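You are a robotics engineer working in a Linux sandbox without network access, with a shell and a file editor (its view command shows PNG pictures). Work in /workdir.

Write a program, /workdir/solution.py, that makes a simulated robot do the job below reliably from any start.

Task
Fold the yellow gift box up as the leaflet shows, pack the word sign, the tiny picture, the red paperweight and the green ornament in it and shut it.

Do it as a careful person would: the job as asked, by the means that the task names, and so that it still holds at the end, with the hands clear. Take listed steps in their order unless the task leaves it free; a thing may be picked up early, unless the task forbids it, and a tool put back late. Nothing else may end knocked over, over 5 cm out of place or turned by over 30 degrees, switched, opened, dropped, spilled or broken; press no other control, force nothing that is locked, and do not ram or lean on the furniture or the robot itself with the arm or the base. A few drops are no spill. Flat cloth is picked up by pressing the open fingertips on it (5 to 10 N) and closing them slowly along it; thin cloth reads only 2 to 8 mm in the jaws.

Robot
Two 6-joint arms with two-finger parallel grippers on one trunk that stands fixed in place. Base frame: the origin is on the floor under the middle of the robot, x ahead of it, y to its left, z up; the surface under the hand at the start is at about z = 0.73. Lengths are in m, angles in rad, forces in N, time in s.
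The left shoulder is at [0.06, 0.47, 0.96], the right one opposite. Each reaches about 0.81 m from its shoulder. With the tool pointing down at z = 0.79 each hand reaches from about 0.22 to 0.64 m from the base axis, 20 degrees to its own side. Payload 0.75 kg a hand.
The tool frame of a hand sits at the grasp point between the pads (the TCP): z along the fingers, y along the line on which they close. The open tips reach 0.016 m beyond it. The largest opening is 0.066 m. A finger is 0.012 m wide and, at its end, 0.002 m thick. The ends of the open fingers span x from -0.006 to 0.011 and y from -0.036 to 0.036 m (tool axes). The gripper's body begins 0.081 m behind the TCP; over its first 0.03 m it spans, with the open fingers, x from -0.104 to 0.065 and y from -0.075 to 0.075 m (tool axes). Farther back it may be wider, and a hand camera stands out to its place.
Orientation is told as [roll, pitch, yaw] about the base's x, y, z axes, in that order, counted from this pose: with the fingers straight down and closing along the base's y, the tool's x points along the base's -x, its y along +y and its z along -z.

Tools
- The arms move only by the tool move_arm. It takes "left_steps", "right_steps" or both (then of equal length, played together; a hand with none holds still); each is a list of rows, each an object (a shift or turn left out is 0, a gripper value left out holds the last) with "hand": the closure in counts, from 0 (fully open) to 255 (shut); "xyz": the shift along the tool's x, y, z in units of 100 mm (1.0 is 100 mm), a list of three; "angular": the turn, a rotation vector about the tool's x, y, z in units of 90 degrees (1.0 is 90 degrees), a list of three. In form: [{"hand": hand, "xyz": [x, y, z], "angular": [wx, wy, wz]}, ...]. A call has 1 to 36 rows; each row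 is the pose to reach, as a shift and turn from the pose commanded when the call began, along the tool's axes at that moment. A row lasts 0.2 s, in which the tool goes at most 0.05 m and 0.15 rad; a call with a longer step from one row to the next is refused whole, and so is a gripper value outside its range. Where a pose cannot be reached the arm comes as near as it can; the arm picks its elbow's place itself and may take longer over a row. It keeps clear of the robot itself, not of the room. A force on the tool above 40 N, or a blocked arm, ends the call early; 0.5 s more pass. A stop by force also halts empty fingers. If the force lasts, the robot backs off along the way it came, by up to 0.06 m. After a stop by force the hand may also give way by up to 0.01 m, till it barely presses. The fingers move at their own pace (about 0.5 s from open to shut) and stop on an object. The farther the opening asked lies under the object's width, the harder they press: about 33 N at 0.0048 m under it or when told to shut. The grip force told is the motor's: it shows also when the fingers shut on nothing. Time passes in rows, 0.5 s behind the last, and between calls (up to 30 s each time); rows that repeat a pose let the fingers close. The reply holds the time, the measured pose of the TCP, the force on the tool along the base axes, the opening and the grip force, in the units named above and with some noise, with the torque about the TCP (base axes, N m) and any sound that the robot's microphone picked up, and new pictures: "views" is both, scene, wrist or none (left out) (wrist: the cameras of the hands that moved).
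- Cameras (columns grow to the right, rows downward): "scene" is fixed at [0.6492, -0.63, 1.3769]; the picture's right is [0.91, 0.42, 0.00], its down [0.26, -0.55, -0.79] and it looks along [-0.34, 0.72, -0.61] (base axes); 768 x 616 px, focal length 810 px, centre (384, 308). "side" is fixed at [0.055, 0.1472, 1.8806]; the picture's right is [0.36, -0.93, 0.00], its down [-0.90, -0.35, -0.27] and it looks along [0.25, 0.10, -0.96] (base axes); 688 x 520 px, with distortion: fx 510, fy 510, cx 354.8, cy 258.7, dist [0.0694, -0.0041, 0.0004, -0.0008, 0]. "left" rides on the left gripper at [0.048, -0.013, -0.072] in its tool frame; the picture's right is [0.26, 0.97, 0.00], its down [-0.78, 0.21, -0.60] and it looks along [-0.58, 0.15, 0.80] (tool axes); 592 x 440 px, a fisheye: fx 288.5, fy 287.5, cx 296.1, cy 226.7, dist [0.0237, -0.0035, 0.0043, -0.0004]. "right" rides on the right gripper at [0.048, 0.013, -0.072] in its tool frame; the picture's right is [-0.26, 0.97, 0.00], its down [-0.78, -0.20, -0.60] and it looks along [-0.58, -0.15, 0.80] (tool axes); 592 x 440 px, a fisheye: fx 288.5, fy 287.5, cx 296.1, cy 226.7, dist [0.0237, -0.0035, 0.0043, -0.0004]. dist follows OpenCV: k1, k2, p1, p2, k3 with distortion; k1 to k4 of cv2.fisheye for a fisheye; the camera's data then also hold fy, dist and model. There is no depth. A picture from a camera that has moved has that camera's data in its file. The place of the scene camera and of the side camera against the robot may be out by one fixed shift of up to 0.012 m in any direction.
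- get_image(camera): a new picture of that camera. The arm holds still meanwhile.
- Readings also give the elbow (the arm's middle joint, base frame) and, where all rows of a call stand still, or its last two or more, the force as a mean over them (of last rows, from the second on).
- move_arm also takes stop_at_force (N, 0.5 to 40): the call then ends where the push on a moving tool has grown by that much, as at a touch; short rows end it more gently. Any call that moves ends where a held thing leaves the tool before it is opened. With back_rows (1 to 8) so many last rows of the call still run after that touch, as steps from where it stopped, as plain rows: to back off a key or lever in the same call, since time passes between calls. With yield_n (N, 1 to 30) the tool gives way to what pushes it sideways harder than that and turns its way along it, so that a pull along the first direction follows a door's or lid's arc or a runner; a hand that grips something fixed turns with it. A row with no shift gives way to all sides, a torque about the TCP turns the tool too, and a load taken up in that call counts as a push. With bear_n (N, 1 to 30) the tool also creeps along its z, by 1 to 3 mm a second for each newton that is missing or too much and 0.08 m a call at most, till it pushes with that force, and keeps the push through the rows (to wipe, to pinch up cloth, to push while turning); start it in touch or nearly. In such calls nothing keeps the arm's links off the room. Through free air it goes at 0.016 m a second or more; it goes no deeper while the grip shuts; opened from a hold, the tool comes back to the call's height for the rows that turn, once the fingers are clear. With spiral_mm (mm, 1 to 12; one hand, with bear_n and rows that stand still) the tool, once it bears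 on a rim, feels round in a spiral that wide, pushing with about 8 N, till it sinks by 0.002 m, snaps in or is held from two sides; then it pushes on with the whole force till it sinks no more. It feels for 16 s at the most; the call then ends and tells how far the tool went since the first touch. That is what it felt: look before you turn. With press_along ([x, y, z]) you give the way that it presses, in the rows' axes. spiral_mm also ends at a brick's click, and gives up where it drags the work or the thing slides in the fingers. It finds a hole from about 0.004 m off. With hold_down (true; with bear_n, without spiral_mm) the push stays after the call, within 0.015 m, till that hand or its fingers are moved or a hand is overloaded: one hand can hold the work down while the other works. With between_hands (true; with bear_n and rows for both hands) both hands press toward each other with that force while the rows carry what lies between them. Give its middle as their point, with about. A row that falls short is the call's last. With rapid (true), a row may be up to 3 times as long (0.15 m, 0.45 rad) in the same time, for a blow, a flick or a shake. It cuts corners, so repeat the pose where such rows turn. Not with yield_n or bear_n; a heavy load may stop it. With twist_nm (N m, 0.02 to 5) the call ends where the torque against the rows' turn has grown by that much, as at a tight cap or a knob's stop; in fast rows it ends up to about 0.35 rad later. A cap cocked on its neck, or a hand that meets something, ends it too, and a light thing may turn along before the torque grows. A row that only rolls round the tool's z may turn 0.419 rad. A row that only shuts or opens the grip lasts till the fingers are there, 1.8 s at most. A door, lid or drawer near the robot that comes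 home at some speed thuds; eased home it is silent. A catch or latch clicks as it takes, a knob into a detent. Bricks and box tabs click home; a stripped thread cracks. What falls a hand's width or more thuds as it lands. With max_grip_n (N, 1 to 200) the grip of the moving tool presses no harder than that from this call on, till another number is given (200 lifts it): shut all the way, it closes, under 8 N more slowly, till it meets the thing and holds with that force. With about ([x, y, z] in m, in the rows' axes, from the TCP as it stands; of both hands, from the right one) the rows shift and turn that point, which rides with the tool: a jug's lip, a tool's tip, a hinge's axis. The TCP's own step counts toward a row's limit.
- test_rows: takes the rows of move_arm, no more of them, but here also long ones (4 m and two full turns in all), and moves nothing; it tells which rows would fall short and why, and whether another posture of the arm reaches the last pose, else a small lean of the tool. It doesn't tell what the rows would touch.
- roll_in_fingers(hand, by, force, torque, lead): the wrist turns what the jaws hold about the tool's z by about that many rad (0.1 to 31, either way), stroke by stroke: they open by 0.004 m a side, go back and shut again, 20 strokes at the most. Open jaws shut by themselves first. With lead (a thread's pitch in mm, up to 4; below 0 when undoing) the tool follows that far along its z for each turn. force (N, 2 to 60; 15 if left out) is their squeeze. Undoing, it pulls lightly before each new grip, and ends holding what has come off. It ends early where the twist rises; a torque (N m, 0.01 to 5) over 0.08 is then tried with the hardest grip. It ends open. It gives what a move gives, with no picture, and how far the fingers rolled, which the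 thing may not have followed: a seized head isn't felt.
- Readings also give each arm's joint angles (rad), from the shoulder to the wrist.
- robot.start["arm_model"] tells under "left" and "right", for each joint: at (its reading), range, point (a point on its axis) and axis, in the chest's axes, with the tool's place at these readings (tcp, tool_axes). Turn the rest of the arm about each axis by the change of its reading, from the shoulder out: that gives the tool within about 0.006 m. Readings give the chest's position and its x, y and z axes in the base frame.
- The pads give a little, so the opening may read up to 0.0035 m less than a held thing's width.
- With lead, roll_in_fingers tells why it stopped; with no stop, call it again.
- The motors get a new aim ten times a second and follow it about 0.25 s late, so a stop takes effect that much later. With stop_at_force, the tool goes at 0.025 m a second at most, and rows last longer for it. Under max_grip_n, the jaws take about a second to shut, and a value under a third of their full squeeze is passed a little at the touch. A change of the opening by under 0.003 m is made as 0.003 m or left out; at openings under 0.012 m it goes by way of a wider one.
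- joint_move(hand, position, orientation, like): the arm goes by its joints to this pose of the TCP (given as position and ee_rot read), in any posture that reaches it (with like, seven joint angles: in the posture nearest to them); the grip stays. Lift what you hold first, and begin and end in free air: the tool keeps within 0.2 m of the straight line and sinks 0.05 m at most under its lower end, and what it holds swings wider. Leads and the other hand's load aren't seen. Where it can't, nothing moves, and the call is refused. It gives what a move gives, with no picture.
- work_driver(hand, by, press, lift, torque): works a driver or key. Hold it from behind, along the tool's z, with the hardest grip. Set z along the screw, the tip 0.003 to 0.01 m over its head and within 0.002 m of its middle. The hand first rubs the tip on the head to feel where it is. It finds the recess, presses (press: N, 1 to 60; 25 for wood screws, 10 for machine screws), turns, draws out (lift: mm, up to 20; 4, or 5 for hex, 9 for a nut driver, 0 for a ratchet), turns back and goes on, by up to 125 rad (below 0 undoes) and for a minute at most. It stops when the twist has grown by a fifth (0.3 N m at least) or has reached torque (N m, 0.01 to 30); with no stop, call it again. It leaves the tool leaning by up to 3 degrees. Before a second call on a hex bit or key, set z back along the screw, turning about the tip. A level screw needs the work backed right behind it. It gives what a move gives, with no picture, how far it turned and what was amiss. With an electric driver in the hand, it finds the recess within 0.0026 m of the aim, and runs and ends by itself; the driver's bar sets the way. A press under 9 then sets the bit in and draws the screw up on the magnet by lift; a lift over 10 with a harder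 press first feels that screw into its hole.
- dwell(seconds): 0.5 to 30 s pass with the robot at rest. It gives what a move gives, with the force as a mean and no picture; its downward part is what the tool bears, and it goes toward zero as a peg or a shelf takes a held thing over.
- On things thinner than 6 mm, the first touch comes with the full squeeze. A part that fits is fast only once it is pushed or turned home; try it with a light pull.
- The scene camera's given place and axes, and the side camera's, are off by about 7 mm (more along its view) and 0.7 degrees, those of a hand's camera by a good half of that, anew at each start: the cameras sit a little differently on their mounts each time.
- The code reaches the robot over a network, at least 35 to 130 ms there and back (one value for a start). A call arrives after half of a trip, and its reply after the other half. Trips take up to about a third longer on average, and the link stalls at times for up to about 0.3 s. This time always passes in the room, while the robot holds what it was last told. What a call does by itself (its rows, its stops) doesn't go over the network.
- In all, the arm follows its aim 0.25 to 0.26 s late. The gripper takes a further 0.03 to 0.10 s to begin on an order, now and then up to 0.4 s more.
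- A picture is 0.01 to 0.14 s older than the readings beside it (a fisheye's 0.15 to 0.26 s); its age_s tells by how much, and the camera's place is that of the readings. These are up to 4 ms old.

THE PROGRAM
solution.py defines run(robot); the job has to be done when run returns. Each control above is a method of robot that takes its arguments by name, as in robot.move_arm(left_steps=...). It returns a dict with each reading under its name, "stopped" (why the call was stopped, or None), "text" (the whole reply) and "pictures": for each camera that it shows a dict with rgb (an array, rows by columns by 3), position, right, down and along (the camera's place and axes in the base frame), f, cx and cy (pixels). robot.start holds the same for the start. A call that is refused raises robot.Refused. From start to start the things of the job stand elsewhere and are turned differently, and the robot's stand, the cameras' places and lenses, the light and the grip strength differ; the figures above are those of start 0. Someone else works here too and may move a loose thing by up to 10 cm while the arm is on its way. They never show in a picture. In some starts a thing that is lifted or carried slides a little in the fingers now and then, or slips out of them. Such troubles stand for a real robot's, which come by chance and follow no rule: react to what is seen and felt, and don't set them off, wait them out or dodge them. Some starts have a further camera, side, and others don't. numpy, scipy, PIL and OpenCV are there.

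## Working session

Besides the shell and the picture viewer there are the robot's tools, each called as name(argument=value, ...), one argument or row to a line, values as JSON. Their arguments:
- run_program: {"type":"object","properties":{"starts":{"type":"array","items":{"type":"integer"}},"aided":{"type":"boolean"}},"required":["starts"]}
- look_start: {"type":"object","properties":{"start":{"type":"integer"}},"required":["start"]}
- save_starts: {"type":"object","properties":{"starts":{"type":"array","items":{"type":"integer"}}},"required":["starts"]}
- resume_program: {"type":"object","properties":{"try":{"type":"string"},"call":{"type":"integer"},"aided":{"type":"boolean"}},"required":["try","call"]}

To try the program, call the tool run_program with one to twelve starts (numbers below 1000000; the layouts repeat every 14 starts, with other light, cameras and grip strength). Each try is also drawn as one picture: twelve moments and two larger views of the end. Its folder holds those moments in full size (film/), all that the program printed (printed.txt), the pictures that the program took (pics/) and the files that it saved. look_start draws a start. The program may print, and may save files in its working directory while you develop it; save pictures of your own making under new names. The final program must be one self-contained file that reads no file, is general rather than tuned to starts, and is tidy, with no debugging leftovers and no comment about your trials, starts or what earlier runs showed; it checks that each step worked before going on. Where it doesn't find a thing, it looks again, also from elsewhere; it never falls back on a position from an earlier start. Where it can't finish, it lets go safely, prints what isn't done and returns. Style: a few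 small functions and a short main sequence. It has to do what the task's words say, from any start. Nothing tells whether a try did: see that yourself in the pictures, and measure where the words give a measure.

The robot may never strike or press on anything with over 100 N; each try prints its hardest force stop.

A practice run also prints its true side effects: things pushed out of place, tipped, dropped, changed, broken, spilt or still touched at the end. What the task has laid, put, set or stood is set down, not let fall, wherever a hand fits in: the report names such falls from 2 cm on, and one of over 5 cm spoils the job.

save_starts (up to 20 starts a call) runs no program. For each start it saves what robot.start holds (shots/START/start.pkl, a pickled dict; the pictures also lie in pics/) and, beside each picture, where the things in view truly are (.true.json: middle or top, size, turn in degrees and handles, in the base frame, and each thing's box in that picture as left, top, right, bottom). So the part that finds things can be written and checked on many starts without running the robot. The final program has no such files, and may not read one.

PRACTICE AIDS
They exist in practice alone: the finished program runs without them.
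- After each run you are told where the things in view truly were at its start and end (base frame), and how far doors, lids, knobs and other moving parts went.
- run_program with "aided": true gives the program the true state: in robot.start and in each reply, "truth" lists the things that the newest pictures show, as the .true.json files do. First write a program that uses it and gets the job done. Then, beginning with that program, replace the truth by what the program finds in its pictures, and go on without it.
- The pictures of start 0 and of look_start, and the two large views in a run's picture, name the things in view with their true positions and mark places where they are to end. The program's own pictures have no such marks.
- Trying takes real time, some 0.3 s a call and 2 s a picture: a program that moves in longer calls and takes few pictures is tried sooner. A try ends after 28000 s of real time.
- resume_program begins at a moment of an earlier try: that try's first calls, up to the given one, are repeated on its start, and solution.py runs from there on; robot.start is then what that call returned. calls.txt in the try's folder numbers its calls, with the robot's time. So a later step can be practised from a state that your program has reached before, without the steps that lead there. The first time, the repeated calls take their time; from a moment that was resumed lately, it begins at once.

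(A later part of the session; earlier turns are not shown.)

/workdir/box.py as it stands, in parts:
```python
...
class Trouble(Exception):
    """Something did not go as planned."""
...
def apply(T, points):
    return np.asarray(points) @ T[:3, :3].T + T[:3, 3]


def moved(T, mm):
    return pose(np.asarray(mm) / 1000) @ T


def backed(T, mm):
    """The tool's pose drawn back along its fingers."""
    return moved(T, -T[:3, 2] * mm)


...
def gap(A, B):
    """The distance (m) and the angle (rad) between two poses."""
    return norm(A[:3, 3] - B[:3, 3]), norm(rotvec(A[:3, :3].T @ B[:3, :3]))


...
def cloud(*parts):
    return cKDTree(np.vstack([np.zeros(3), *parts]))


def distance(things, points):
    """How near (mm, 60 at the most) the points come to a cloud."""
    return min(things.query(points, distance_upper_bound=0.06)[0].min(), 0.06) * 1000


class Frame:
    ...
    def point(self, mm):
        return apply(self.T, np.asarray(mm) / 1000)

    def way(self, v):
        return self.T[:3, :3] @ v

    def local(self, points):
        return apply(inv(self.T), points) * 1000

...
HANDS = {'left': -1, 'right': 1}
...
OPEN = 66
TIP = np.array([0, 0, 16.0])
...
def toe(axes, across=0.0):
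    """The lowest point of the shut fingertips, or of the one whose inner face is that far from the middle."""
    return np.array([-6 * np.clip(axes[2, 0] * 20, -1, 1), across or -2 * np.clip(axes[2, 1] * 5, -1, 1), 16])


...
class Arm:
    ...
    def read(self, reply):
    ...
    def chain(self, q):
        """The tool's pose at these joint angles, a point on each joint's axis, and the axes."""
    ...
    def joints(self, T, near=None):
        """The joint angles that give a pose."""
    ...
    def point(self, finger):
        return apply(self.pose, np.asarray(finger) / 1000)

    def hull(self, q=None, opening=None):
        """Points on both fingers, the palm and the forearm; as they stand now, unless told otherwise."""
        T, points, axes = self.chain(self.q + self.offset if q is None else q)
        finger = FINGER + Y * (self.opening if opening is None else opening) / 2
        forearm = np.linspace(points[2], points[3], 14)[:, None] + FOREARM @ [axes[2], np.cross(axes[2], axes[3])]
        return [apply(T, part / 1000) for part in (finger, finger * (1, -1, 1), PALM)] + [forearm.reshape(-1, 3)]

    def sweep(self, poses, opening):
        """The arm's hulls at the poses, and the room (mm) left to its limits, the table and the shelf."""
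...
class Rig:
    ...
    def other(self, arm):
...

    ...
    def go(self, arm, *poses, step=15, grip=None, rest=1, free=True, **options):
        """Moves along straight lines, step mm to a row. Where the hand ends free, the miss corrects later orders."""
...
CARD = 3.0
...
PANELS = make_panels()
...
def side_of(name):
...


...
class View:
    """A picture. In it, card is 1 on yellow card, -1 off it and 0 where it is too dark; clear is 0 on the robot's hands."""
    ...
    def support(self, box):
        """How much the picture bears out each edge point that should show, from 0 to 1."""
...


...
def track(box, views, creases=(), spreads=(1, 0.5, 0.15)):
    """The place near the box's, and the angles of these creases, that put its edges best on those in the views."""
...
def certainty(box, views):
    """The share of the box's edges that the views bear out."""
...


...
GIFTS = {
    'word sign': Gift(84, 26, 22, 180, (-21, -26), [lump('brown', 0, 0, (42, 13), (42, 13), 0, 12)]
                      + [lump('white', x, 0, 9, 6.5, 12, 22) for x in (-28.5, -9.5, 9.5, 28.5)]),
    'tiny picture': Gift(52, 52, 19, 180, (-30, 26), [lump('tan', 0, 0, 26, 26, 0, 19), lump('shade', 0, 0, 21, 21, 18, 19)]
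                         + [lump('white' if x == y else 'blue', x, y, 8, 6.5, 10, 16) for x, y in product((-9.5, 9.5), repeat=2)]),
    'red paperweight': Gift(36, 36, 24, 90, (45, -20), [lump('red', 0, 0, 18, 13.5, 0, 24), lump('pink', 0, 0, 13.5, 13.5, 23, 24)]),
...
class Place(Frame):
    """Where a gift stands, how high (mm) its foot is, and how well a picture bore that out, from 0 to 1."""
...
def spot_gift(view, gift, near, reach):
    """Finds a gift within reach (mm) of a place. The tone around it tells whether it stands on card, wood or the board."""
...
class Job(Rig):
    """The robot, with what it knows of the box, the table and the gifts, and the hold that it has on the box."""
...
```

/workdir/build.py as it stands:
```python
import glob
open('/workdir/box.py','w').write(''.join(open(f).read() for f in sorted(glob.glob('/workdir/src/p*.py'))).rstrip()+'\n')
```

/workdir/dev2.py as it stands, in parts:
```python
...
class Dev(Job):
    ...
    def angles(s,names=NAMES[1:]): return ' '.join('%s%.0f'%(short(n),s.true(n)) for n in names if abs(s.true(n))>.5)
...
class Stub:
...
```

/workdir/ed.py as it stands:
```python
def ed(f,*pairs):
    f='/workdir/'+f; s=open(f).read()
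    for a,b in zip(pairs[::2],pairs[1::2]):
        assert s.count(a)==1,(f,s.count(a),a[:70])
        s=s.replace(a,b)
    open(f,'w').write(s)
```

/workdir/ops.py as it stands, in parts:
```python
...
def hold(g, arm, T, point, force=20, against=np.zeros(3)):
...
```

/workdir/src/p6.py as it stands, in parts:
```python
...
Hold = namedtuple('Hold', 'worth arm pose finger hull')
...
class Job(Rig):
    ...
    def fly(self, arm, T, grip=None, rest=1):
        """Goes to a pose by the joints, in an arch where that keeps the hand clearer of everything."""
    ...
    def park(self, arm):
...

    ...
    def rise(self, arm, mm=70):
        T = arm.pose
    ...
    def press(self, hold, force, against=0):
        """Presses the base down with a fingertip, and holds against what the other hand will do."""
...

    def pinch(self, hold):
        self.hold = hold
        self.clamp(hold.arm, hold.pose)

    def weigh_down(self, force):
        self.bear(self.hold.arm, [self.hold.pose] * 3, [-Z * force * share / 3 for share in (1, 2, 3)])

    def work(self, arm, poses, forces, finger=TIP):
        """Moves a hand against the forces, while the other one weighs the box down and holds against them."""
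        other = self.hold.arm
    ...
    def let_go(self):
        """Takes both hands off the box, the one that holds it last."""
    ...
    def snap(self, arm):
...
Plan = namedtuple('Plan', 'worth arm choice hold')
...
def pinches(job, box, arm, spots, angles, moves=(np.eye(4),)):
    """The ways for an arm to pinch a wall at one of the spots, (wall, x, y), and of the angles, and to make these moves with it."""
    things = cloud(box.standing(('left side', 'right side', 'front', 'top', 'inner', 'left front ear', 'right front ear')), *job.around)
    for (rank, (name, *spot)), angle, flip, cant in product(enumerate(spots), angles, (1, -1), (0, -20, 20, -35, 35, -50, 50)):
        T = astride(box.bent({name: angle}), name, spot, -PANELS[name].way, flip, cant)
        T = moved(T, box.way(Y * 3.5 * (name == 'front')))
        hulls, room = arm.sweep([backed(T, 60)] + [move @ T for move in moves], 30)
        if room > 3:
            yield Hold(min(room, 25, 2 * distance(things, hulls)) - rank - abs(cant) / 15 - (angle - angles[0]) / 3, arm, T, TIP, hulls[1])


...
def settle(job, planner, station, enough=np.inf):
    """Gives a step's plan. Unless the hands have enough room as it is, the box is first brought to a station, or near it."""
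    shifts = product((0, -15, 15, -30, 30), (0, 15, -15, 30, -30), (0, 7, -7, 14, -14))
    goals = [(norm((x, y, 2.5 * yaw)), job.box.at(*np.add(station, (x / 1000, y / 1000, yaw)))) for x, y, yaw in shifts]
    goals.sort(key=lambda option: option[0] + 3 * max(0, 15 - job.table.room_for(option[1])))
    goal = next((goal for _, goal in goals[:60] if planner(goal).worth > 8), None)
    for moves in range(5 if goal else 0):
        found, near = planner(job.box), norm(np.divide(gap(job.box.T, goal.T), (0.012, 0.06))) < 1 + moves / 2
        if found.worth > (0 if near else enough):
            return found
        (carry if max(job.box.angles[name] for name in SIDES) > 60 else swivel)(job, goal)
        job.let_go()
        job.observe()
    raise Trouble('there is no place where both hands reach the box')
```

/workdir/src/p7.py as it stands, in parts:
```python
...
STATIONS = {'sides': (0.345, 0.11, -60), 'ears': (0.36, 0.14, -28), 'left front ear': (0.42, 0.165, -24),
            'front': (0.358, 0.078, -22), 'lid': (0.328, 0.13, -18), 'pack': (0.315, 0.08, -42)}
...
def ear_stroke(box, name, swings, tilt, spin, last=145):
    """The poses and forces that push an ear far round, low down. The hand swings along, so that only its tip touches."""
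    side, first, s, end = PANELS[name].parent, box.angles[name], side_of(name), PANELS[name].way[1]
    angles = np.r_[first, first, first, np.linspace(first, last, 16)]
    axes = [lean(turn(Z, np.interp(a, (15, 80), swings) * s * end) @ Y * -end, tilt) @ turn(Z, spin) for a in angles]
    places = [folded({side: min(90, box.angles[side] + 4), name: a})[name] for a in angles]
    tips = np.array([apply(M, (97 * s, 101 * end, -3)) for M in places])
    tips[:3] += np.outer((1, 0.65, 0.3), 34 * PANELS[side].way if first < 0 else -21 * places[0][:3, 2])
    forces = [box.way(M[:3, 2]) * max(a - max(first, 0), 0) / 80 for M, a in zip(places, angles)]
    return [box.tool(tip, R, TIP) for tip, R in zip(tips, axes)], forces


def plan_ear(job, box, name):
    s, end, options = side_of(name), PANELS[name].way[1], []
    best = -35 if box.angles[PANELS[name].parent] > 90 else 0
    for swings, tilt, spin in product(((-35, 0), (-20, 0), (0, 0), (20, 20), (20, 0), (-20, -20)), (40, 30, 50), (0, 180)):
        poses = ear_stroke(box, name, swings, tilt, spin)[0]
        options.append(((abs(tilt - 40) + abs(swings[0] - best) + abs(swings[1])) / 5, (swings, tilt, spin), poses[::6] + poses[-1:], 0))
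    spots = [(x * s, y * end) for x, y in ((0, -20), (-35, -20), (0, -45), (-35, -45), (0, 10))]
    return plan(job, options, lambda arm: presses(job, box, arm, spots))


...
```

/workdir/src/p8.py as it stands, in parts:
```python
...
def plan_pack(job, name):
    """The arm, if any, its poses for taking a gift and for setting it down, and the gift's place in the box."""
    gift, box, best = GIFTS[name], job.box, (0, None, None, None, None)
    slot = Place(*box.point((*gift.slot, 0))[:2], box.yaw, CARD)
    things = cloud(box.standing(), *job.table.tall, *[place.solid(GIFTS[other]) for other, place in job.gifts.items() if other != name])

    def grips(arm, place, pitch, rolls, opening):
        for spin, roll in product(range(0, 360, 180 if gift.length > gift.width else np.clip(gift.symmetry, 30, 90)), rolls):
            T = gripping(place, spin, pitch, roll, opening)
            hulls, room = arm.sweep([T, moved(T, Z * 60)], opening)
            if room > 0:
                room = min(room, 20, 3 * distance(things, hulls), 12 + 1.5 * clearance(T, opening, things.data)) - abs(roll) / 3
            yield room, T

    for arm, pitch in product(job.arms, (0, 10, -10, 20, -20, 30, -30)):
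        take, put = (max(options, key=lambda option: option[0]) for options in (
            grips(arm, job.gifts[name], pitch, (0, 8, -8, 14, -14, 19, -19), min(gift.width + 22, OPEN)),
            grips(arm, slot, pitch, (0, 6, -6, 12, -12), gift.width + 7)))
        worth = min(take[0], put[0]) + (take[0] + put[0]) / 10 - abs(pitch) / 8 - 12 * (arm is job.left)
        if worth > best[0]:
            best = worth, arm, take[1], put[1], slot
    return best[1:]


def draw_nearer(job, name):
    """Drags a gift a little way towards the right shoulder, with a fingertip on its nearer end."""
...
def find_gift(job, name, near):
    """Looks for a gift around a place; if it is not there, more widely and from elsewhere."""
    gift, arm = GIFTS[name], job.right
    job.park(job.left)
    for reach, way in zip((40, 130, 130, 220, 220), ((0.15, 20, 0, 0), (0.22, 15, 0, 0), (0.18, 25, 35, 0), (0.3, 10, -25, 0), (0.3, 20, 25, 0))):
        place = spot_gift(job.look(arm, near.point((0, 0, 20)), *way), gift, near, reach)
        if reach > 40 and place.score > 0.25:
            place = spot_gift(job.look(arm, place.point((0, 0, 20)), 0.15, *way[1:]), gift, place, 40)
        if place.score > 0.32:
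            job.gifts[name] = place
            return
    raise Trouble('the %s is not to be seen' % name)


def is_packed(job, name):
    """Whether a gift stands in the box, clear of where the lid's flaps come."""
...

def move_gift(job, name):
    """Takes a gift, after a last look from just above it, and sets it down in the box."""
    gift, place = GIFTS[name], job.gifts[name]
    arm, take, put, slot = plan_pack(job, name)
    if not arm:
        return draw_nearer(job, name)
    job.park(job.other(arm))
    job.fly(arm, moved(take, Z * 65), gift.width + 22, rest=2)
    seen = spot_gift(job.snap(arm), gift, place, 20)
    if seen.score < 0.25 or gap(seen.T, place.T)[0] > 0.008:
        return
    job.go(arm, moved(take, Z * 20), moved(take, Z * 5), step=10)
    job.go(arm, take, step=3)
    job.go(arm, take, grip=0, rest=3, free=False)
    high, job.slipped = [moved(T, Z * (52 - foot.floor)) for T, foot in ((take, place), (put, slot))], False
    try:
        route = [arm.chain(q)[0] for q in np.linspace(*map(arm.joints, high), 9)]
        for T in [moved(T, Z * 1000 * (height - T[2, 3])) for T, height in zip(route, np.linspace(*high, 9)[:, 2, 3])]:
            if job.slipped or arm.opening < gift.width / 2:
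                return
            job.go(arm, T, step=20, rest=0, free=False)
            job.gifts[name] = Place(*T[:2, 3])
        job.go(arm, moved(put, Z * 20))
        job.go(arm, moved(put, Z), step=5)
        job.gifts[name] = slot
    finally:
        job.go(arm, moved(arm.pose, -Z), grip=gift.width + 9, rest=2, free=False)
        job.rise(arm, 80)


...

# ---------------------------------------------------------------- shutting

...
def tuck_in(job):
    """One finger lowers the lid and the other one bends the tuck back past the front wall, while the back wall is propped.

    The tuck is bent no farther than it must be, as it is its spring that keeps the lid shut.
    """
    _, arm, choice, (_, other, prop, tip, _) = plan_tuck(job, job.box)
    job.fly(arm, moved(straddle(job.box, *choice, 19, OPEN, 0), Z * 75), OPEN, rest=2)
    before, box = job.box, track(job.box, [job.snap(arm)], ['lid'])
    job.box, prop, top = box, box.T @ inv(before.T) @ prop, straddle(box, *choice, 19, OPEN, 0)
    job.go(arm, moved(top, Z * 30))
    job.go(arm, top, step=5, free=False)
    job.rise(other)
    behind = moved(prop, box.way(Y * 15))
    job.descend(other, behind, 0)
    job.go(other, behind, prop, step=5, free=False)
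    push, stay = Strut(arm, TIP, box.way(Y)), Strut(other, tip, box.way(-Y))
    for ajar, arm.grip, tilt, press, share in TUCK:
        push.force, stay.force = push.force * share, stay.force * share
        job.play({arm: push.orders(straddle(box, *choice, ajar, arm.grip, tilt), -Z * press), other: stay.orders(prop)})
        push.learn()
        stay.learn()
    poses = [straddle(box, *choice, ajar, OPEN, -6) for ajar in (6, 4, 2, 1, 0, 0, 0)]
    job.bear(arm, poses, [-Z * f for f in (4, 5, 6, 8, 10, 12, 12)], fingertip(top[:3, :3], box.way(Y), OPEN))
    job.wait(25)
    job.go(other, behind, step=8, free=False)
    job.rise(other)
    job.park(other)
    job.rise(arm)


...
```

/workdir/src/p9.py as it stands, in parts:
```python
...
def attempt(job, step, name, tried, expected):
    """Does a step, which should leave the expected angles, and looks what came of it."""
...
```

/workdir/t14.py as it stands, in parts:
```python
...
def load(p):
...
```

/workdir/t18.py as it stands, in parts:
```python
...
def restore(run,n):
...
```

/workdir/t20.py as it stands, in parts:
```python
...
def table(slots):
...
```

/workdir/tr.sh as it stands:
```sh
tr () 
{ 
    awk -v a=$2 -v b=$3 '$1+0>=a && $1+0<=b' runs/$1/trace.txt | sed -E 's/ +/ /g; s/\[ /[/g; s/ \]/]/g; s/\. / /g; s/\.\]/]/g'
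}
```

View /workdir/pics/m.png

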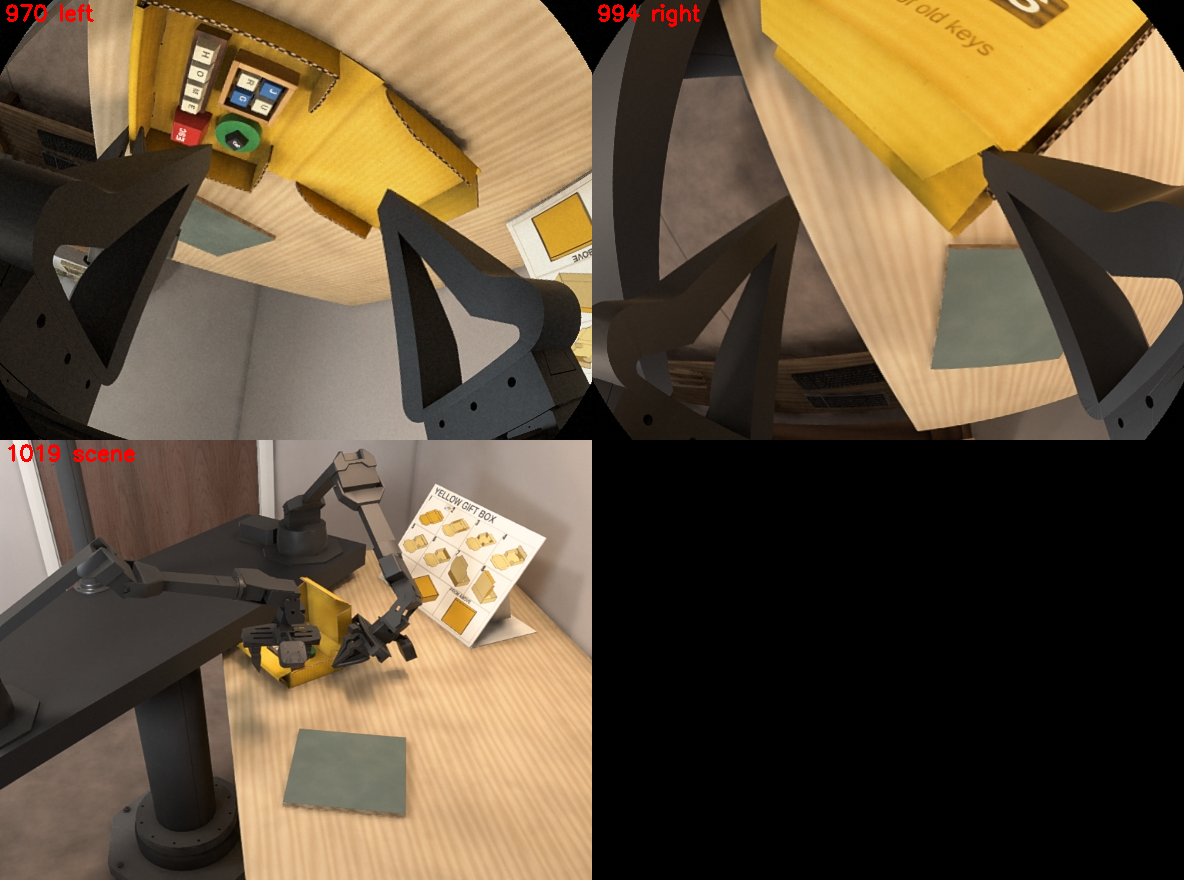

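```bash
cd /workdir && for k in 10 3 4 6 0 8 9 13; do echo "== $k: $(grep -o 'call [0-9]* heard.*' runs/090_start$k/log.txt | cut -c1-60 | tr '\n' ';')"; python3 - <<E
import pickle
L=pickle.load(open('runs/090_start$k/log.pkl','rb')); o=''; last=None
for l in L:
    t=l['truth']
    if 'inner wall' in t and t['inner wall'].get('now',0)>50:
        v=(round(t['front wall']['now']),round(t['wall top']['now']),round(t['inner wall']['now']))
        if v!=last: o+=' %d:%d/%d/%d'%(l['n'],*v)
        last=v
print(o)
E
done
```

```text
== 10: call 584 heard: click, click;
 601:89/78/100 616:89/77/101 645:89/76/102 655:90/76/104 675:89/76/103 685:90/76/104 705:90/76/103 715:90/75/105 735:90/75/104 745:90/75/105 763:90/75/104 778:90/74/104 788:90/74/106 806:90/74/104 821:90/74/105 970:90/73/107 992:86/63/62
== 3: call 458 heard: click, click;
 475:89/79/100 490:89/77/101 529:90/78/103 549:89/77/102 559:90/78/103 579:89/77/102 604:90/77/104 624:89/76/102 634:90/77/103 652:89/77/102 662:90/78/103 680:89/77/101 839:90/77/103 864:89/77/102
== 4: call 428 heard: click, click;
 445:89/80/99 460:89/79/100 489:89/79/99 499:90/79/101 519:89/79/100 529:90/80/101 549:89/79/100 559:90/79/101 579:89/79/100 589:90/79/102 607:89/78/100 617:90/79/101 635:89/79/100 650:89/78/100 856:90/78/102 881:89/78/101
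== 6: call 424 heard: click, click;
 441:89/78/100 456:89/78/101 485:89/77/102 495:90/77/103 515:89/77/102 525:90/77/104 545:89/76/102 555:90/76/104 575:89/76/103 585:90/76/105 603:90/75/103 628:90/75/105 646:90/75/104 816:90/75/105 833:90/75/104
== 0: call 393 heard: click, click;
 410:89/79/100 425:89/78/100 454:89/78/101 464:90/78/103 484:89/77/101 494:90/78/103 514:89/77/101 529:89/77/102 539:90/77/103 559:89/77/102 569:90/77/104 587:89/76/102 597:90/76/105 615:89/76/103 630:90/75/104 675:90/76/103 702:89/77/102
== 8: call 361 heard: click, click;
 378:89/80/99 393:89/79/99 422:89/80/99 432:90/80/100 452:89/80/99 462:90/80/100 482:89/80/99 492:90/80/101 512:89/79/100 522:90/79/101 540:89/79/100 565:90/79/102 583:89/79/100 598:89/78/101
== 9: 
 495:89/76/102 510:90/75/104 549:90/75/105 569:90/75/103 584:90/74/104 594:90/75/106 614:89/76/103 624:90/75/105 644:90/75/104 654:90/75/105 672:90/74/104 682:90/73/107 700:90/73/106 715:90/70/108
== 13: call 438 heard: click, click;
 455:89/78/101 470:89/76/102 499:89/76/103 509:90/75/105 529:90/75/104 539:90/75/105 559:90/75/104 569:90/75/106 589:90/75/104 599:90/75/106 617:90/75/104 642:90/75/106 660:90/75/104
```

```bash
cd /workdir && cat t14.py | head -30; cat > t27.py <<'E'
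from dev2 import *
def pics(run):
    for p in pickle.load(open('runs/%s/pics.pkl'%run,'rb')):
        if p['cam'] in HANDS: yield p
def view(p):
    g=Job(Stub(1)); g.__dict__.update(pickle.loads(p['state'])); arm=getattr(g,p['cam'])
    return g,View({**p['picture'],'rgb':cv2.imdecode(p['picture']['rgb'],1)},g.arms,arm)
if __name__=='__main__':
  for run,n in (('090_start3',866),('090_start4',883),('090_start6',835),('090_start10',994)):
    for p in pics(run):
        if p['n']==n:
            g,v=view(p); b=track(g.box,[v],['lid']); print(run,'%.2f'%certainty(b,[v]),len(v.support(b)),g.box.local(b.point((0,0,0))).round(1),round(b.yaw-g.box.yaw,1),round(b.angles['lid']))
E
python3 t27.py; for k in 0 3 4 6 8 9 10 13; do echo -n "$k: "; awk '/== move_gift/{n=$3" "$4} / r6 .* g [0-9][0-9]\./{if(n){for(i=1;i<=NF;i++) if($i=="o") printf "%s %s; ", substr(n,1,3), $(i+1)}; n=""}' runs/090_start$k/trace.txt; echo; done
```

```text
from dev2 import *
def load(p):
    g=Job(Stub(1)); g.__dict__.update(pickle.loads(p['state'])); pic={**p['picture'],'rgb':cv2.imdecode(p['picture']['rgb'],1)}
    return g,View(pic,g.arms,getattr(g,p['cam'],None) if p['cam'] in HANDS else None)
if __name__=='__main__':
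  P=pickle.load(open('runs/%s/pics.pkl'%sys.argv[1],'rb'))
  for p in eval('P[%s]'%sys.argv[2]):
    g,v=load(p); o='%d '%p['n']
    for name,gift in GIFTS.items():
        t=p['truth'].get(name)
        if not t: continue
        near=Place(*t['centre'][:2]); pl=spot_gift(v,gift,near,30)
        o+='| %s %.2f f%d d(%.0f %.0f) '%(name.split()[1][:4],pl.score,pl.floor,(pl.x-near.x)*1e3,(pl.y-near.y)*1e3)
        if name in('green ornament','red paperweight'):
            o+=str(sample(v.tones,v.project(pl.point([(14,0,21 if 'gr' in name else 33),(-10,-10,21 if 'gr' in name else 33)]))).mean(0).round(2))
    print(o)
090_start3 0.71 176 [-1.7  1.8  0. ] -0.6 55
090_start4 0.80 192 [ 3.7 -1.   0. ] -0.5 61
090_start6 0.83 197 [ 4.8 -1.1  0. ] 0.1 61
090_start10 0.33 216 [9.9 9.2 0. ] 0.4 63
0: wor 21.1; tin 52.9; 
3: wor 16.7; tin 50.8; red 34.0; gre 44.0; 
4: wor 17.1; tin 52.8; red 34.8; gre 0.0; gre 33.6; gre 31.5; gre 43.8; 
6: wor 20.5; tin 50.9; red 34.2; gre 44.5; 
8: wor 20.4; tin 50.7; red 34.0; 
9: wor 22.4; 
10: wor 25.0; tin 52.3; red 34.3; gre 43.7; 
13: wor 25.1; tin 50.8; red 33.7; 
```

```bash
cd /workdir && python3 - <<'E'
from ed import ed
ed('src/p7.py','''    for swings, tilt, spin in product(((-35, 0), (-20, 0), (0, 0), (20, 20), (20, 0), (-20, -20)), (40, 30, 50), (0, 180)):
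        poses = ear_stroke(box, name, swings, tilt, spin)[0]
        options.append(((abs(tilt - 40) + abs(swings[0] - best) + abs(swings[1])) / 5, (swings, tilt, spin), poses[::6] + poses[-1:], 0))
''','''    for swings, tilt, spin in product(((-35, 0), (-20, 0), (0, 0), (20, 0), (35, 10), (-20, -20)), (40, 30, 50), (0, 180, 90)):
        poses = ear_stroke(box, name, swings, tilt, spin)[0]
        cost = (abs(tilt - 40) + abs(swings[0] - best) + abs(swings[1])) / 5 + 8 * (spin == 90)
        options.append((cost, (swings, tilt, spin), poses[::6] + poses[-1:], 0))
''')
ed('src/p6.py','''    goal = next((goal for _, goal in goals[:60] if planner(goal).worth > 8), None)
''','''    goal = next((goal for least in (8, 0) for _, goal in goals[:60] if planner(goal).worth > least), None)
''','''    def pinch(self, hold):
        self.hold = hold
''','''    def pinch(self, hold):
        """Takes hold of a wall. As each pinch works the front wall's tabs up in their slots, they are pressed home first."""
        if self.box.angles['front'] > 75:
            finger = toe(hold.pose)
            height = self.box.local(apply(hold.pose, finger / 1000))[2]
            self.press(hold._replace(pose=moved(hold.pose, self.box.way(Y + Z * (43 - height))), finger=finger), 12)
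            self.rise(hold.arm, 30)
        self.hold = hold
''','''arm.sweep([backed(T, 60)] + [move @ T for move in moves], 30)
        if room > 3:
            yield Hold(min(room, 25, 2 * distance(things, hulls)) - rank - abs(cant) / 15 - (angle - angles[0]) / 3, arm, T, TIP, hulls[1])
''','''arm.sweep([moved(T, Z * 90), backed(T, 60)] + [move @ T for move in moves], 30)
        if room > 3:
            yield Hold(min(room, 25, 2 * distance(things, hulls)) - rank - abs(cant) / 15 - (angle - angles[0]) / 3, arm, T, TIP, hulls[2])
''')
s=open('src/p8.py').read()
a=s.index('def move_gift'); b=s.index('# ---------------------------------------------------------------- shutting')
s=s[:a]+'''def convey(job, arm, name, poses):
    """Carries a gift through the poses, and higher than that if it hangs by its narrow top."""
    for T in poses:
        if job.slipped or arm.opening < 8:
            raise Trouble('it is not in the hand')
        job.go(arm, moved(T, Z * 12 * (arm.opening < GIFTS[name].width - 4)), step=20, rest=int(T is poses[-1]), free=False)
        job.gifts[name] = Place(*T[:2, 3])


def move_gift(job, name, tried):
    """Takes a gift, after a last look from just above it, and sets it down in the box; or back, if the box is not where it was."""
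    gift, place = GIFTS[name], job.gifts[name]
    arm, take, put, slot = plan_pack(job, name)
    if not arm:
        return draw_nearer(job, name)
    job.park(job.other(arm))
    job.fly(arm, moved(take, Z * 65), gift.width + 22, rest=2)
    seen = spot_gift(job.snap(arm), gift, place, 20)
    if seen.score < 0.25 or gap(seen.T, place.T)[0] > 0.008:
        raise Trouble('it is not where it was')
    high = [moved(T, Z * (50 - foot.floor)) for T, foot in ((take, place), (put, slot))]
    route = [arm.chain(q)[0] for q in np.linspace(*map(arm.joints, high), 9)]
    route = [moved(T, Z * 1000 * (height - T[2, 3])) for T, height in zip(route, np.linspace(*high, 9)[:, 2, 3])]
    job.go(arm, moved(take, Z * 20), moved(take, Z * 5), step=10)
    job.go(arm, take, step=3)
    job.go(arm, moved(take, -Z * (1 + min(tried, 2) + 18 * abs(take[2, 1]))), grip=0, rest=3, free=False)
    job.slipped = False
    try:
        convey(job, arm, name, route)
        views = [job.snap(arm)]
        box = track(job.box, views)
        if certainty(box, views) < 0.5 or max(np.divide(gap(box.T, job.box.T), (0.006, 0.07))) > 1:
            convey(job, arm, name, route[::-1])
            put, slot = take, place
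        job.go(arm, moved(put, Z * 20))
        job.go(arm, moved(put, Z * 0.5), step=5)
        job.gifts[name] = slot
    finally:
        job.go(arm, moved(arm.pose, -Z), grip=gift.width + 9, rest=2, free=False)
        job.rise(arm, 80)


def pack(job):
    settle(job, lambda box: Plan(20, None, None, None), STATIONS['pack'])
    for name in GIFTS:
        find_gift(job, name, Place(*job.table.board.mean(0)[:2]))
    for name in list(GIFTS) * 2:
        for tried in range(9):
            find_gift(job, name, job.gifts[name])
            if is_packed(job, name):
                break
            if tried == 8:
                raise Trouble('the %s is not in the box' % name)
            attempt(job, move_gift, name, tried, {})
    job.around = job.table.tall
    job.let_go()


'''+s[b:]
open('src/p8.py','w').write(s)
ed('src/p8.py','''(0, 8, -8, 14, -14, 19, -19), min(gift.width + 22, OPEN))''','''(0, 8, -8, 14, -14), min(gift.width + 22, OPEN))''',
'''        if place.score > 0.32:''','''        if place.score > (0.26 if place.floor == CARD else 0.32):''',
'''    before, box = job.box, track(job.box, [job.snap(arm)], ['lid'])
''','''    views = [job.snap(arm)]
    before, box = job.box, track(job.box, views, ['lid'])
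    if certainty(box, views) < 0.5:
        raise Trouble('the box is not where it was')
''')
E
grep -n "^def attempt" -A 10 src/p9.py | head -3; python3 build.py; cat t21.py | head -20; (time W=60 python3 t9.py "fold_sides(g);fold_ears(g)" "[0,2,7,3]") 2>&1 | cut -c1-1500
```

```text
3:def attempt(job, step, name, tried, expected):
4-    """Does a step, which should leave the expected angles, and looks what came of it."""
5-    try:
from dev2 import *
import json,glob
ANG={'front':89,'top':80,'inner':99,'left side':88,'right side':88,'left front ear':90,'right front ear':90,'left back ear':97,'right back ear':97,'back':6,'lid':4,'tuck':62,'left wing':98,'right wing':98}
def setup(n):
    job=Dry(n); job.box=Box(*STATIONS['pack'],ANG)
    for fn in sorted(glob.glob('shots/%d/pics/*.true.json'%n)):
        J=json.load(open(fn)); J=J if isinstance(J,list) else J.get('things',J)
        for x in J:
            if x['name'] in GIFTS: job.gifts[x['name']]=Place(x['centre'][0]+.004,x['centre'][1]+.004,x['yaw'],BOARD,1)
    return job
if __name__=='__main__':
  for n in (0,2,3,4,5,6,7,8,9,10,11,13): print(n,[(round(p.x,2),round(p.y,2),round(p.yaw)%180) for p in map(setup(n).gifts.get,GIFTS)])
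  for n in (0,4,7,10):
    job=setup(n); name='word sign'; gift,box=GIFTS[name],job.box; slot = Place(*box.point((*gift.slot, 0))[:2], box.yaw, CARD); print(n)
    things = cloud(box.standing(), *job.table.tall, *[place.solid(GIFTS[other]) for other, place in job.gifts.items() if other != name])
    for what,place,op in (('take',job.gifts[name],48),('put',slot,33))[:1+(n==0)]:
      for spin in (0,180):
        o=''
        for pitch in (-45,-40,-30,-20,-10,0,10,20,30,40,45):
            best=(-99,0,0)
0:   plan_swivel 28 left piv [  0. -45.] to 0.347 0.104 -55 push [-118.  190.   15.]; 0.347 0.104 -55 29left0,[0.10.-1.]x+0,Falsehold[102.0.][-0.10.2-1.]; 0.347 0.104 -55 27right-25,[-0.30.-1.]x+0,Falsehold[-102.-25.][0.4-0.2-0.9]; 0.347 0.104 -55 26righty-30,[-0.40.-0.9]x+0hold[-10.0.][0.5-0.3-0.8]; 0.347 0.104 -55 24lefty30,[0.60.-0.8]x+0hold[10.-20.][-0.40.2-0.9];  carry ; 0.360 0.140 -28 12right0,0,30,0hold[-35.20.][0.2-0.1-1.]; 0.360 0.140 -28 25left20,0,40,0hold[0.-20.][-0.0.6-0.8]; 0.360 0.140 -28 26left-20,0,40,0hold[0.-20.][-0.0.6-0.8];  carry ; 0.435 0.180 -24 11right35,10,50,0hold[0.20.][0.2-0.-1.]; calls 278 near 23 t 29
2:   plan_swivel 29 left piv [105. -45.] to 0.345 0.117 -55 push [-118.  190.   15.]; 0.345 0.117 -55 28left0,[0.10.-1.]x+0,Falsehold[102.0.][-0.20.4-0.9]; 0.345 0.117 -55 25right-25,[-0.60.3-0.8]x+0,Truehold[-102.-25.][0.1-0.1-1.]; 0.345 0.117 -55 26righty-30,[-0.40.-0.9]x+0hold[-10.-0.][0.6-0.3-0.8]; 0.345 0.117 -55 24lefty30,[0.60.-0.8]x+0hold[10.-20.][-0.40.2-0.9];  carry ; 0.360 0.155 -28 15right20,0,30,0hold[0.20.][0.3-0.3-0.9];  carry ; 0.360 0.140 -28 25left20,0,40,0hold[0.-20.][-0.0.6-0.8]; 0.360 0.140 -28 26left-20,0,40,0hold[0.-20.][-0.0.6-0.8];  carry ; 0.435 0.180 -24 11right35,10,50,0hold[0.20.][0.2-0.-1.]; calls 290 near 23 t 33
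7:  0.356 0.200 -56 25left0,[0.10.-1.]x+0,Falsehold[102.0.][-0.30.5-0.8]; 0.356 0.200 -56 24right-50,[-0.60.3-0.8]x+0,Truehold[-102.-50.][0.4-0.5-0.8];  plan_swivel 9 left piv [-50. -90.] to 0.350 0.154 -82 push [-122.  190.   17.]; 0.350 0.154 -82 26lefty10,[0.60.-0.8]x+0hold[10.0.][-0.50.4-0.8]; 0.350 0.154 -82 24righty-30,[-0.60.-0.8]x+0hold[-10.20.][0.3-0.2-0.9];  carry ; 0.345 0.155 -28 16right0,0,30,0hold[0.20.][0.2-0.3-0.9];  carry ; 0.360 0.140 -28 25left20,0,40,0hold[0.-20.][-0.0.6-0.8]; 0.360 0.140 -28 26left-20,0,40,0hold[0.-20.][-0.0.6-0.8];  carry ; 0.435 0.165 -31 10right35,10,40,180hold[0.20.][0.2-0.-1.]; calls 290 near 16 t 42
3:   plan_swivel 29 left piv [105. -90.] to 0.349 0.115 -56 push [-118.  190.   15.]; 0.349 0.115 -56 28left0,[0.10.-1.]x+0,Falsehold[102.0.][-0.20.4-0.9]; 0.349 0.115 -56 26right0,[-0.50.2-0.9]x+0,Truehold[-102.0.][0.20.-1.]; 0.349 0.115 -56 26righty-30,[-0.40.-0.9]x+0hold[-10.0.][0.6-0.3-0.8]; 0.349 0.115 -56 24lefty30,[0.60.-0.8]x+0hold[10.-20.][-0.40.2-0.9];  carry ; 0.360 0.140 -28 20right0,0,30,0hold[-0.20.][0.2-0.3-0.9]; 0.360 0.140 -28 25left20,0,40,0hold[0.-20.][-0.0.6-0.8]; 0.360 0.140 -28 26left-20,0,40,0hold[0.-20.][-0.0.6-0.8];  carry ; 0.435 0.165 -24 17right35,10,40,0hold[0.20.][0.1-0.1-1.]; calls 278 near 25 t 29

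real	1m12.040s
user	2m13.364s
sys	0m0.272s
```

```bash
cd /workdir && cat > t25.py <<'E'
from t18 import *
for run,n,name in (('090_start0',215,'right front ear'),('090_start3',252,'right front ear'),('090_start7',297,'left back ear')):
  g,e=restore(run,n); b=g.box.at(*STATIONS['ears']); print(run,{k:round(v) for k,v in g.box.angles.items() if abs(v)>5})
  arm=g.right if 'front' in name else g.left
  for swings,tilt in product(((-35,0),(-50,0),(-35,-20),(0,0)),(20,30,40)):
   o=''
   for spin in (0,180):
    poses=ear_stroke(b,name,swings,tilt,spin)[0]; poses=poses[::6]+poses[-1:]
    try: Q=np.array([arm.joints(T) for T in poses])
    except Trouble: o+=' unreach'; continue
    sl=np.minimum((Q-LIMITS[:,0]).min(0),(LIMITS[:,1]-Q).min(0)); H=np.array([np.vstack(arm.hull(q,0)) for q in Q])
    shelf=np.maximum(H[...,0]-SHELF[0],H[...,2]-SHELF[1]).min()*1e3; jump=np.abs(np.diff(Q,axis=0)).max()
    o+=' | slack q%d %.0f shelf %.0f things %.0f jump %.1f table %.0f'%(sl.argmin(),sl.min()*150,shelf,distance(cloud(*g.around),H),jump,(H[:,2*len(FINGER):,2].min()-TABLE)*1e3)
   print(swings,tilt,o)
E
python3 t25.py
```

```text
090_start0 {'left side': 92, 'left front ear': -33, 'left back ear': -33, 'right side': 96, 'right front ear': -41, 'right back ear': -42}
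(-35, 0) 20  | slack q1 28 shelf 102 things 4 jump 0.8 table 72 | slack q5 -2 shelf 100 things 4 jump 0.8 table 77
(-35, 0) 30  | slack q1 41 shelf 95 things 2 jump 1.0 table 55 | slack q5 6 shelf 94 things 2 jump 1.0 table 50
(-35, 0) 40  | slack q4 16 shelf 89 things 3 jump 0.9 table 37 | slack q4 16 shelf 88 things 2 jump 0.9 table 22
(-50, 0) 20  | slack q1 24 shelf 103 things 4 jump 1.0 table 72 | slack q5 -2 shelf 101 things 4 jump 1.0 table 77
(-50, 0) 30  | slack q1 27 shelf 97 things 2 jump 1.1 table 55 | slack q5 6 shelf 95 things 2 jump 1.1 table 50
(-50, 0) 40  | slack q4 20 shelf 91 things 2 jump 1.0 table 37 | slack q4 20 shelf 90 things 1 jump 1.0 table 22
(-35, -20) 20  | slack q1 23 shelf 112 things 4 jump 0.4 table 72 | slack q1 23 shelf 112 things 4 jump 0.4 table 77
(-35, -20) 30  | slack q1 37 shelf 111 things 2 jump 0.4 table 55 | slack q1 37 shelf 110 things 2 jump 0.4 table 50
(-35, -20) 40  | slack q1 42 shelf 109 things 3 jump 0.3 table 37 | slack q1 42 shelf 109 things 2 jump 0.3 table 22
(0, 0) 20  | slack q1 28 shelf 100 things 9 jump 0.3 table 72 | slack q5 -2 shelf 97 things 9 jump 0.3 table 77
(0, 0) 30  | slack q1 43 shelf 92 things 7 jump 0.3 table 55 | slack q5 6 shelf 89 things 7 jump 0.3 table 50
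(0, 0) 40  | slack q4 6 shelf 84 things 4 jump 0.7 table 37 | slack q4 6 shelf 78 things 4 jump 0.7 table 22
090_start3 {'left side': 94, 'left front ear': -41, 'left back ear': -40, 'right side': 94, 'right front ear': -40, 'right back ear': -41}
(-35, 0) 20  | slack q1 28 shelf 102 things 11 jump 0.8 table 72 | slack q5 -2 shelf 100 things 11 jump 0.8 table 77
(-35, 0) 30  | slack q1 41 shelf 95 things 5 jump 1.0 table 55 | slack q5 6 shelf 94 things 5 jump 1.0 table 50
(-35, 0) 40  | slack q4 15 shelf 89 things 2 jump 0.9 table 37 | slack q4 15 shelf 88 things 1 jump 0.9 table 22
(-50, 0) 20  | slack q1 24 shelf 103 things 11 jump 1.0 table 72 | slack q5 -2 shelf 101 things 11 jump 1.0 table 77
(-50, 0) 30  | slack q1 27 shelf 96 things 4 jump 1.1 table 55 | slack q5 6 shelf 95 things 4 jump 1.1 table 50
(-50, 0) 40  | slack q4 20 shelf 91 things 2 jump 0.9 table 37 | slack q4 20 shelf 90 things 1 jump 0.9 table 22
(-35, -20) 20  | slack q1 23 shelf 112 things 11 jump 0.4 table 72 | slack q1 23 shelf 112 things 11 jump 0.4 table 77
(-35, -20) 30  | slack q1 37 shelf 111 things 5 jump 0.4 table 55 | slack q1 37 shelf 110 things 5 jump 0.4 table 50
(-35, -20) 40  | slack q1 42 shelf 109 things 2 jump 0.3 table 37 | slack q1 42 shelf 109 things 1 jump 0.3 table 22
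(0, 0) 20  | slack q1 28 shelf 100 things 18 jump 0.3 table 72 | slack q5 -2 shelf 97 things 18 jump 0.3 table 77
(0, 0) 30  | slack q1 43 shelf 92 things 13 jump 0.3 table 55 | slack q5 6 shelf 89 things 13 jump 0.3 table 50
(0, 0) 40  | slack q4 6 shelf 84 things 4 jump 0.7 table 37 | slack q4 6 shelf 78 things 7 jump 0.7 table 22
090_start7 {'left side': 93, 'left front ear': -38, 'left back ear': -38, 'right side': 87, 'right front ear': 94, 'right back ear': 94}
(-35, 0) 20  | slack q4 41 shelf 17 things 60 jump 0.3 table 72 | slack q4 41 shelf 17 things 60 jump 0.3 table 77
(-35, 0) 30  | slack q5 47 shelf 15 things 60 jump 0.6 table 55 | slack q4 65 shelf 15 things 60 jump 0.6 table 50
(-35, 0) 40  | slack q5 3 shelf 13 things 60 jump 0.7 table 37 | slack q2 70 shelf 13 things 60 jump 0.7 table 22
(-50, 0) 20  | slack q4 26 shelf 8 things 60 jump 0.5 table 72 | slack q4 26 shelf 7 things 60 jump 0.5 table 77
(-50, 0) 30  | slack q5 21 shelf 2 things 60 jump 1.0 table 55 | slack q4 52 shelf 0 things 60 jump 1.0 table 50
(-50, 0) 40  | slack q5 -11 shelf -4 things 60 jump 6.1 table 37 | slack q2 54 shelf -5 things 60 jump 1.1 table 22
(-35, -20) 20  | slack q4 41 shelf 17 things 60 jump 0.3 table 72 | slack q4 41 shelf 17 things 60 jump 0.3 table 77
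(-35, -20) 30  | slack q5 47 shelf 15 things 60 jump 0.3 table 55 | slack q4 65 shelf 15 things 60 jump 0.3 table 50
(-35, -20) 40  | slack q5 3 shelf 13 things 60 jump 0.3 table 37 | slack q2 70 shelf 13 things 60 jump 0.3 table 22
(0, 0) 20  | slack q4 77 shelf 37 things 60 jump 0.2 table 72 | slack q4 77 shelf 39 things 60 jump 0.2 table 77
(0, 0) 30  | slack q5 73 shelf 45 things 60 jump 0.2 table 55 | slack q4 97 shelf 47 things 60 jump 0.2 table 50
(0, 0) 40  | slack q5 45 shelf 52 things 60 jump 0.2 table 37 | slack q1 90 shelf 54 things 54 jump 0.2 table 22
```

```bash
cd /workdir && for k in 0 3 4 6 7 8 9 10 13; do awk -v k=$k '/== fold_ear/{n=$3" "$4} /settle/{if(n=="right front"||n=="left back") {s=$2" "$4" "$5" "$6" "$7; sub(/hold.*/,"",s); on=1}} /stopped/{if(on) s=s" STOP"} /  seen/{if(on){x=$0; sub(/.*\) /,"",x); sub(/views.*/,"",x); print k,n,s,"=>",x}; on=0} /== fold_front/{n=""}' runs/090_start$k/log.txt; done; . ./tr.sh; tr 090_start3 262 266; tr 090_start7 303 307
```

```text
0 right front 17 [ 0.2 0.6 -0.8]x-1 => RS 87/87 RFE 91/92 
0 left back 27 [ 0. -0.6 -0.8]x-1 => LS 84/84 LBE 87/86 
3 right front 27 [ 0. 0.5 -0.9]x-0 => RS 94/95 RFE 4/4 
3 right front 27 [ 0. 0.5 -0.9]x-0 => RS 82/81 RFE 98/98 
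3 left back 27 [ 0. -0.5 -0.9]x+0 => LS 82/82 LBE 98/99 
4 right front 27 [ 0. 0.5 -0.9]x-0 => RS 83/82 RFE 95/94 
4 left back 27 [ 0. -0.6 -0.8]x-1 => LS 83/83 LBE 84/86 
6 right front 23 [ 0.2 0.5 -0.9]x+1 => RS 95/95 RFE -6/-7 
6 right front 27 [ 0. 0.5 -0.9]x-0 => RS 82/81 RFE 101/101 
6 left back 27 [ 0. -0.5 -0.9]x+0 => LS 82/82 LBE 93/93 
7 right front 16 [ 0.2 0.6 -0.8]x-1 => RS 87/87 RFE 94/94 
7 left back 27 [ 0. -0.5 -0.9]x+0 STOP STOP STOP => LS 95/94 LBE 2/3 
7 left back 27 [ 0. -0.6 -0.8]x-1 => LS 81/81 LBE 94/94 
8 right front 23 [ 0.2 0.5 -0.9]x+1 => LS 95/88 RS 84/83 RFE 92/92 
8 left back 27 [ 0. -0.6 -0.8]x-1 => LS 86/85 LBE 86/85 
9 right front 27 [ 0. 0.5 -0.9]x-0 => RS 95/95 RFE 1/1 
9 right front 27 [ 0. 0.5 -0.9]x-0 => RS 82/81 RFE 100/101 
9 left back 27 [ 0. -0.5 -0.9]x+0 => LS 81/81 LBE 99/98 
10 right front 27 [ 0. 0.5 -0.9]x-0 => RS 95/95 RFE 4/4 
10 right front 27 [ 0. 0.5 -0.9]x-0 => RS 82/81 RFE 97/98 
10 left back 27 [ 0. -0.6 -0.8]x-1 => LS 83/83 LBE 87/86 
13 right front 23 [ 0.2 0.5 -0.9]x+1 => RS 84/83 RFE 92/92 
13 left back 27 [ 0. -0.5 -0.9]x+0 STOP STOP STOP => LS 85/85 LBE 4/4 RFE 92/79 
13 left back 27 [ 0. -0.6 -0.8]x-1 => LS 82/82 LBE 94/94 RFE 92/79 
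263 r r13 [78.9 -85.4 19.9] F [5 15 -3] o 0.0 g 24.8 miss [19.6 3 6.8]
264 r r1 [83.1 -86.1 19.8] F [2 13 -6] o 0.0 g 24.2 miss [4.2 -0.7 -0.1]
265 r r6 [79.9 -86.8 68.3] F [1 -1 -7] o 0.0 g 24.0 miss [1 -1.3 -1.5]
266 r r5 [80.3 -86.4 68.9] F [0 2 -6] o 0.0 g 23.8 miss [0.4 0.3 0.6]
303 l r7 [-143.3 100 31.2] F [2 1 3] o 0.0 g 21.7 miss [0.7 -0.8 0.9]
304 l r5 [-145.3 93 16.6] F [-1 1 4] o 0.0 g 21.5 miss [-1.2 -0.4 -0.7]
305 l r3 [-142.1 91.3 13.8] F [-6 -0 4] o 0.0 g 21.5 miss [1.9 0.5 0.8]
306 l r20 [-59 100.1 14.8] F [-2 -1 2] o 0.0 g 22.5 miss [3.4 58 1.8]
307 l r5 [-59.3 100.5 14.8] F [8 2 -4] o 0.0 g 22.5 miss [-0.3 0.4 0]
```

```bash
cd /workdir && python3 - <<'E'
from ed import ed
ed('src/p7.py','''    s, end, options = side_of(name), PANELS[name].way[1], []
    best = -35 if box.angles[PANELS[name].parent] > 90 else 0
    for swings, tilt, spin in product(((-35, 0), (-20, 0), (0, 0), (20, 0), (35, 10), (-20, -20)), (40, 30, 50), (0, 180, 90)):
        poses = ear_stroke(box, name, swings, tilt, spin)[0]
        cost = (abs(tilt - 40) + abs(swings[0] - best) + abs(swings[1])) / 5 + 8 * (spin == 90)
''','''    s, end, options = side_of(name), PANELS[name].way[1], []
    for swings, tilt, spin in product(((-15, 0), (0, 0), (-20, -20), (20, 20), (35, 10)), (40, 48), (0, 180, 90)):
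        poses = ear_stroke(box, name, swings, tilt, spin)[0]
        cost = (tilt - 40 + abs(swings[0] + 15) + abs(swings[1])) / 10 + 8 * (spin == 90)
''','''push an ear far round, low down. The hand swings along, so that only its tip touches."""''','''push an ear far round, low down, with the hand tilted so that only its tip touches."""''')
E
python3 build.py; (time W=24 python3 t9.py "fold_sides(g);fold_ears(g)" "[0,2,3,4,5,6,7,8,9,10,11,13]") 2>&1 | sed -E 's/^([0-9]+):.*(righty|lefty)[^;]*;/\1:/' | cut -c1-400
```

```text
0:  carry ; 0.360 0.140 -28 18right35,10,40,0hold[0.; 0.360 0.140 -28 24left20,20,40,0hold[0.-; 0.360 0.140 -28 27left-15,0,40,0hold[0.-;  carry ; 0.420 0.165 -24 9right35,10,40,90hold[-0; calls 278 near 24 t 31
2:  carry ; 0.360 0.140 -28 8right-15,0,40,180hold[-; 0.360 0.140 -28 24left20,20,40,0hold[0.-; 0.360 0.140 -28 27left-15,0,40,0hold[0.-;  carry ; 0.420 0.165 -24 9right35,10,40,90hold[-0; calls 278 near 19 t 36
3:  carry ; 0.360 0.140 -28 20right20,20,48,0hold[0.; 0.360 0.140 -28 24left20,20,40,0hold[0.-; 0.360 0.140 -28 27left-15,0,40,0hold[0.-;  carry ; 0.420 0.165 -24 9right35,10,40,90hold[-0; calls 278 near 24 t 33
4:  carry ; 0.360 0.140 -28 27right-20,-20,40,0hold[; 0.360 0.140 -28 24left20,20,40,0hold[0.-; 0.360 0.140 -28 27left-15,0,40,0hold[0.-;  carry ; 0.420 0.165 -24 9right35,10,40,90hold[-0; calls 278 near 24 t 35
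5:  carry ; 0.360 0.140 -28 27right-20,-20,40,0hold[; 0.360 0.140 -28 24left20,20,40,0hold[0.-; 0.360 0.140 -28 27left-15,0,40,0hold[0.-;  carry ; 0.420 0.165 -24 9right35,10,40,90hold[-0; calls 254 near 24 t 53
6:  carry ; 0.360 0.140 -28 20right20,20,48,0hold[0.; 0.360 0.140 -28 24left20,20,40,0hold[0.-; 0.360 0.140 -28 27left-15,0,40,0hold[0.-;  carry ; 0.420 0.165 -24 9right35,10,40,90hold[-0; calls 278 near 24 t 31
7:  carry ; 0.360 0.155 -28 14right35,10,40,0hold[-0;  carry ; 0.360 0.140 -28 24left20,20,40,0hold[0.-; 0.360 0.140 -28 27left-15,0,40,0hold[0.-;  carry ; 0.420 0.165 -24 9right35,10,40,90hold[-0; calls 290 near 21 t 44
8:  carry ; 0.360 0.140 -28 20right20,20,48,0hold[0.; 0.360 0.140 -28 24left20,20,40,0hold[0.-; 0.360 0.140 -28 27left-15,0,40,0hold[0.-;  carry ; 0.420 0.165 -24 9right35,10,40,90hold[-0; calls 254 near 24 t 39
9:  carry ; 0.360 0.140 -28 20right20,20,48,0hold[0.; 0.360 0.140 -28 24left20,20,40,0hold[0.-; 0.360 0.140 -28 27left-15,0,40,0hold[0.-;  carry ; 0.420 0.165 -24 9right35,10,40,90hold[-0; calls 278 near 24 t 40
10:  carry ; 0.360 0.140 -28 27right-20,-20,40,0hold[; 0.360 0.140 -28 24left20,20,40,0hold[0.-; 0.360 0.140 -28 27left-15,0,40,0hold[0.-;  carry ; 0.420 0.165 -24 9right35,10,40,90hold[-0; calls 278 near 24 t 38
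11:  carry ; 0.360 0.140 -28 20right20,20,48,0hold[0.; 0.360 0.140 -28 24left20,20,40,0hold[0.-; 0.360 0.140 -28 27left-15,0,40,0hold[0.-;  carry ; 0.420 0.165 -24 9right35,10,40,90hold[-0; calls 278 near 24 t 41
13:  carry ; 0.360 0.140 -28 20right20,20,48,0hold[0.; 0.360 0.140 -28 24left20,20,40,0hold[0.-; 0.360 0.140 -28 27left-15,0,40,0hold[0.-;  carry ; 0.420 0.165 -24 9right35,10,40,90hold[-0; calls 254 near 24 t 33

real	3m51.185s
user	7m32.337s
sys	0m0.663s
```

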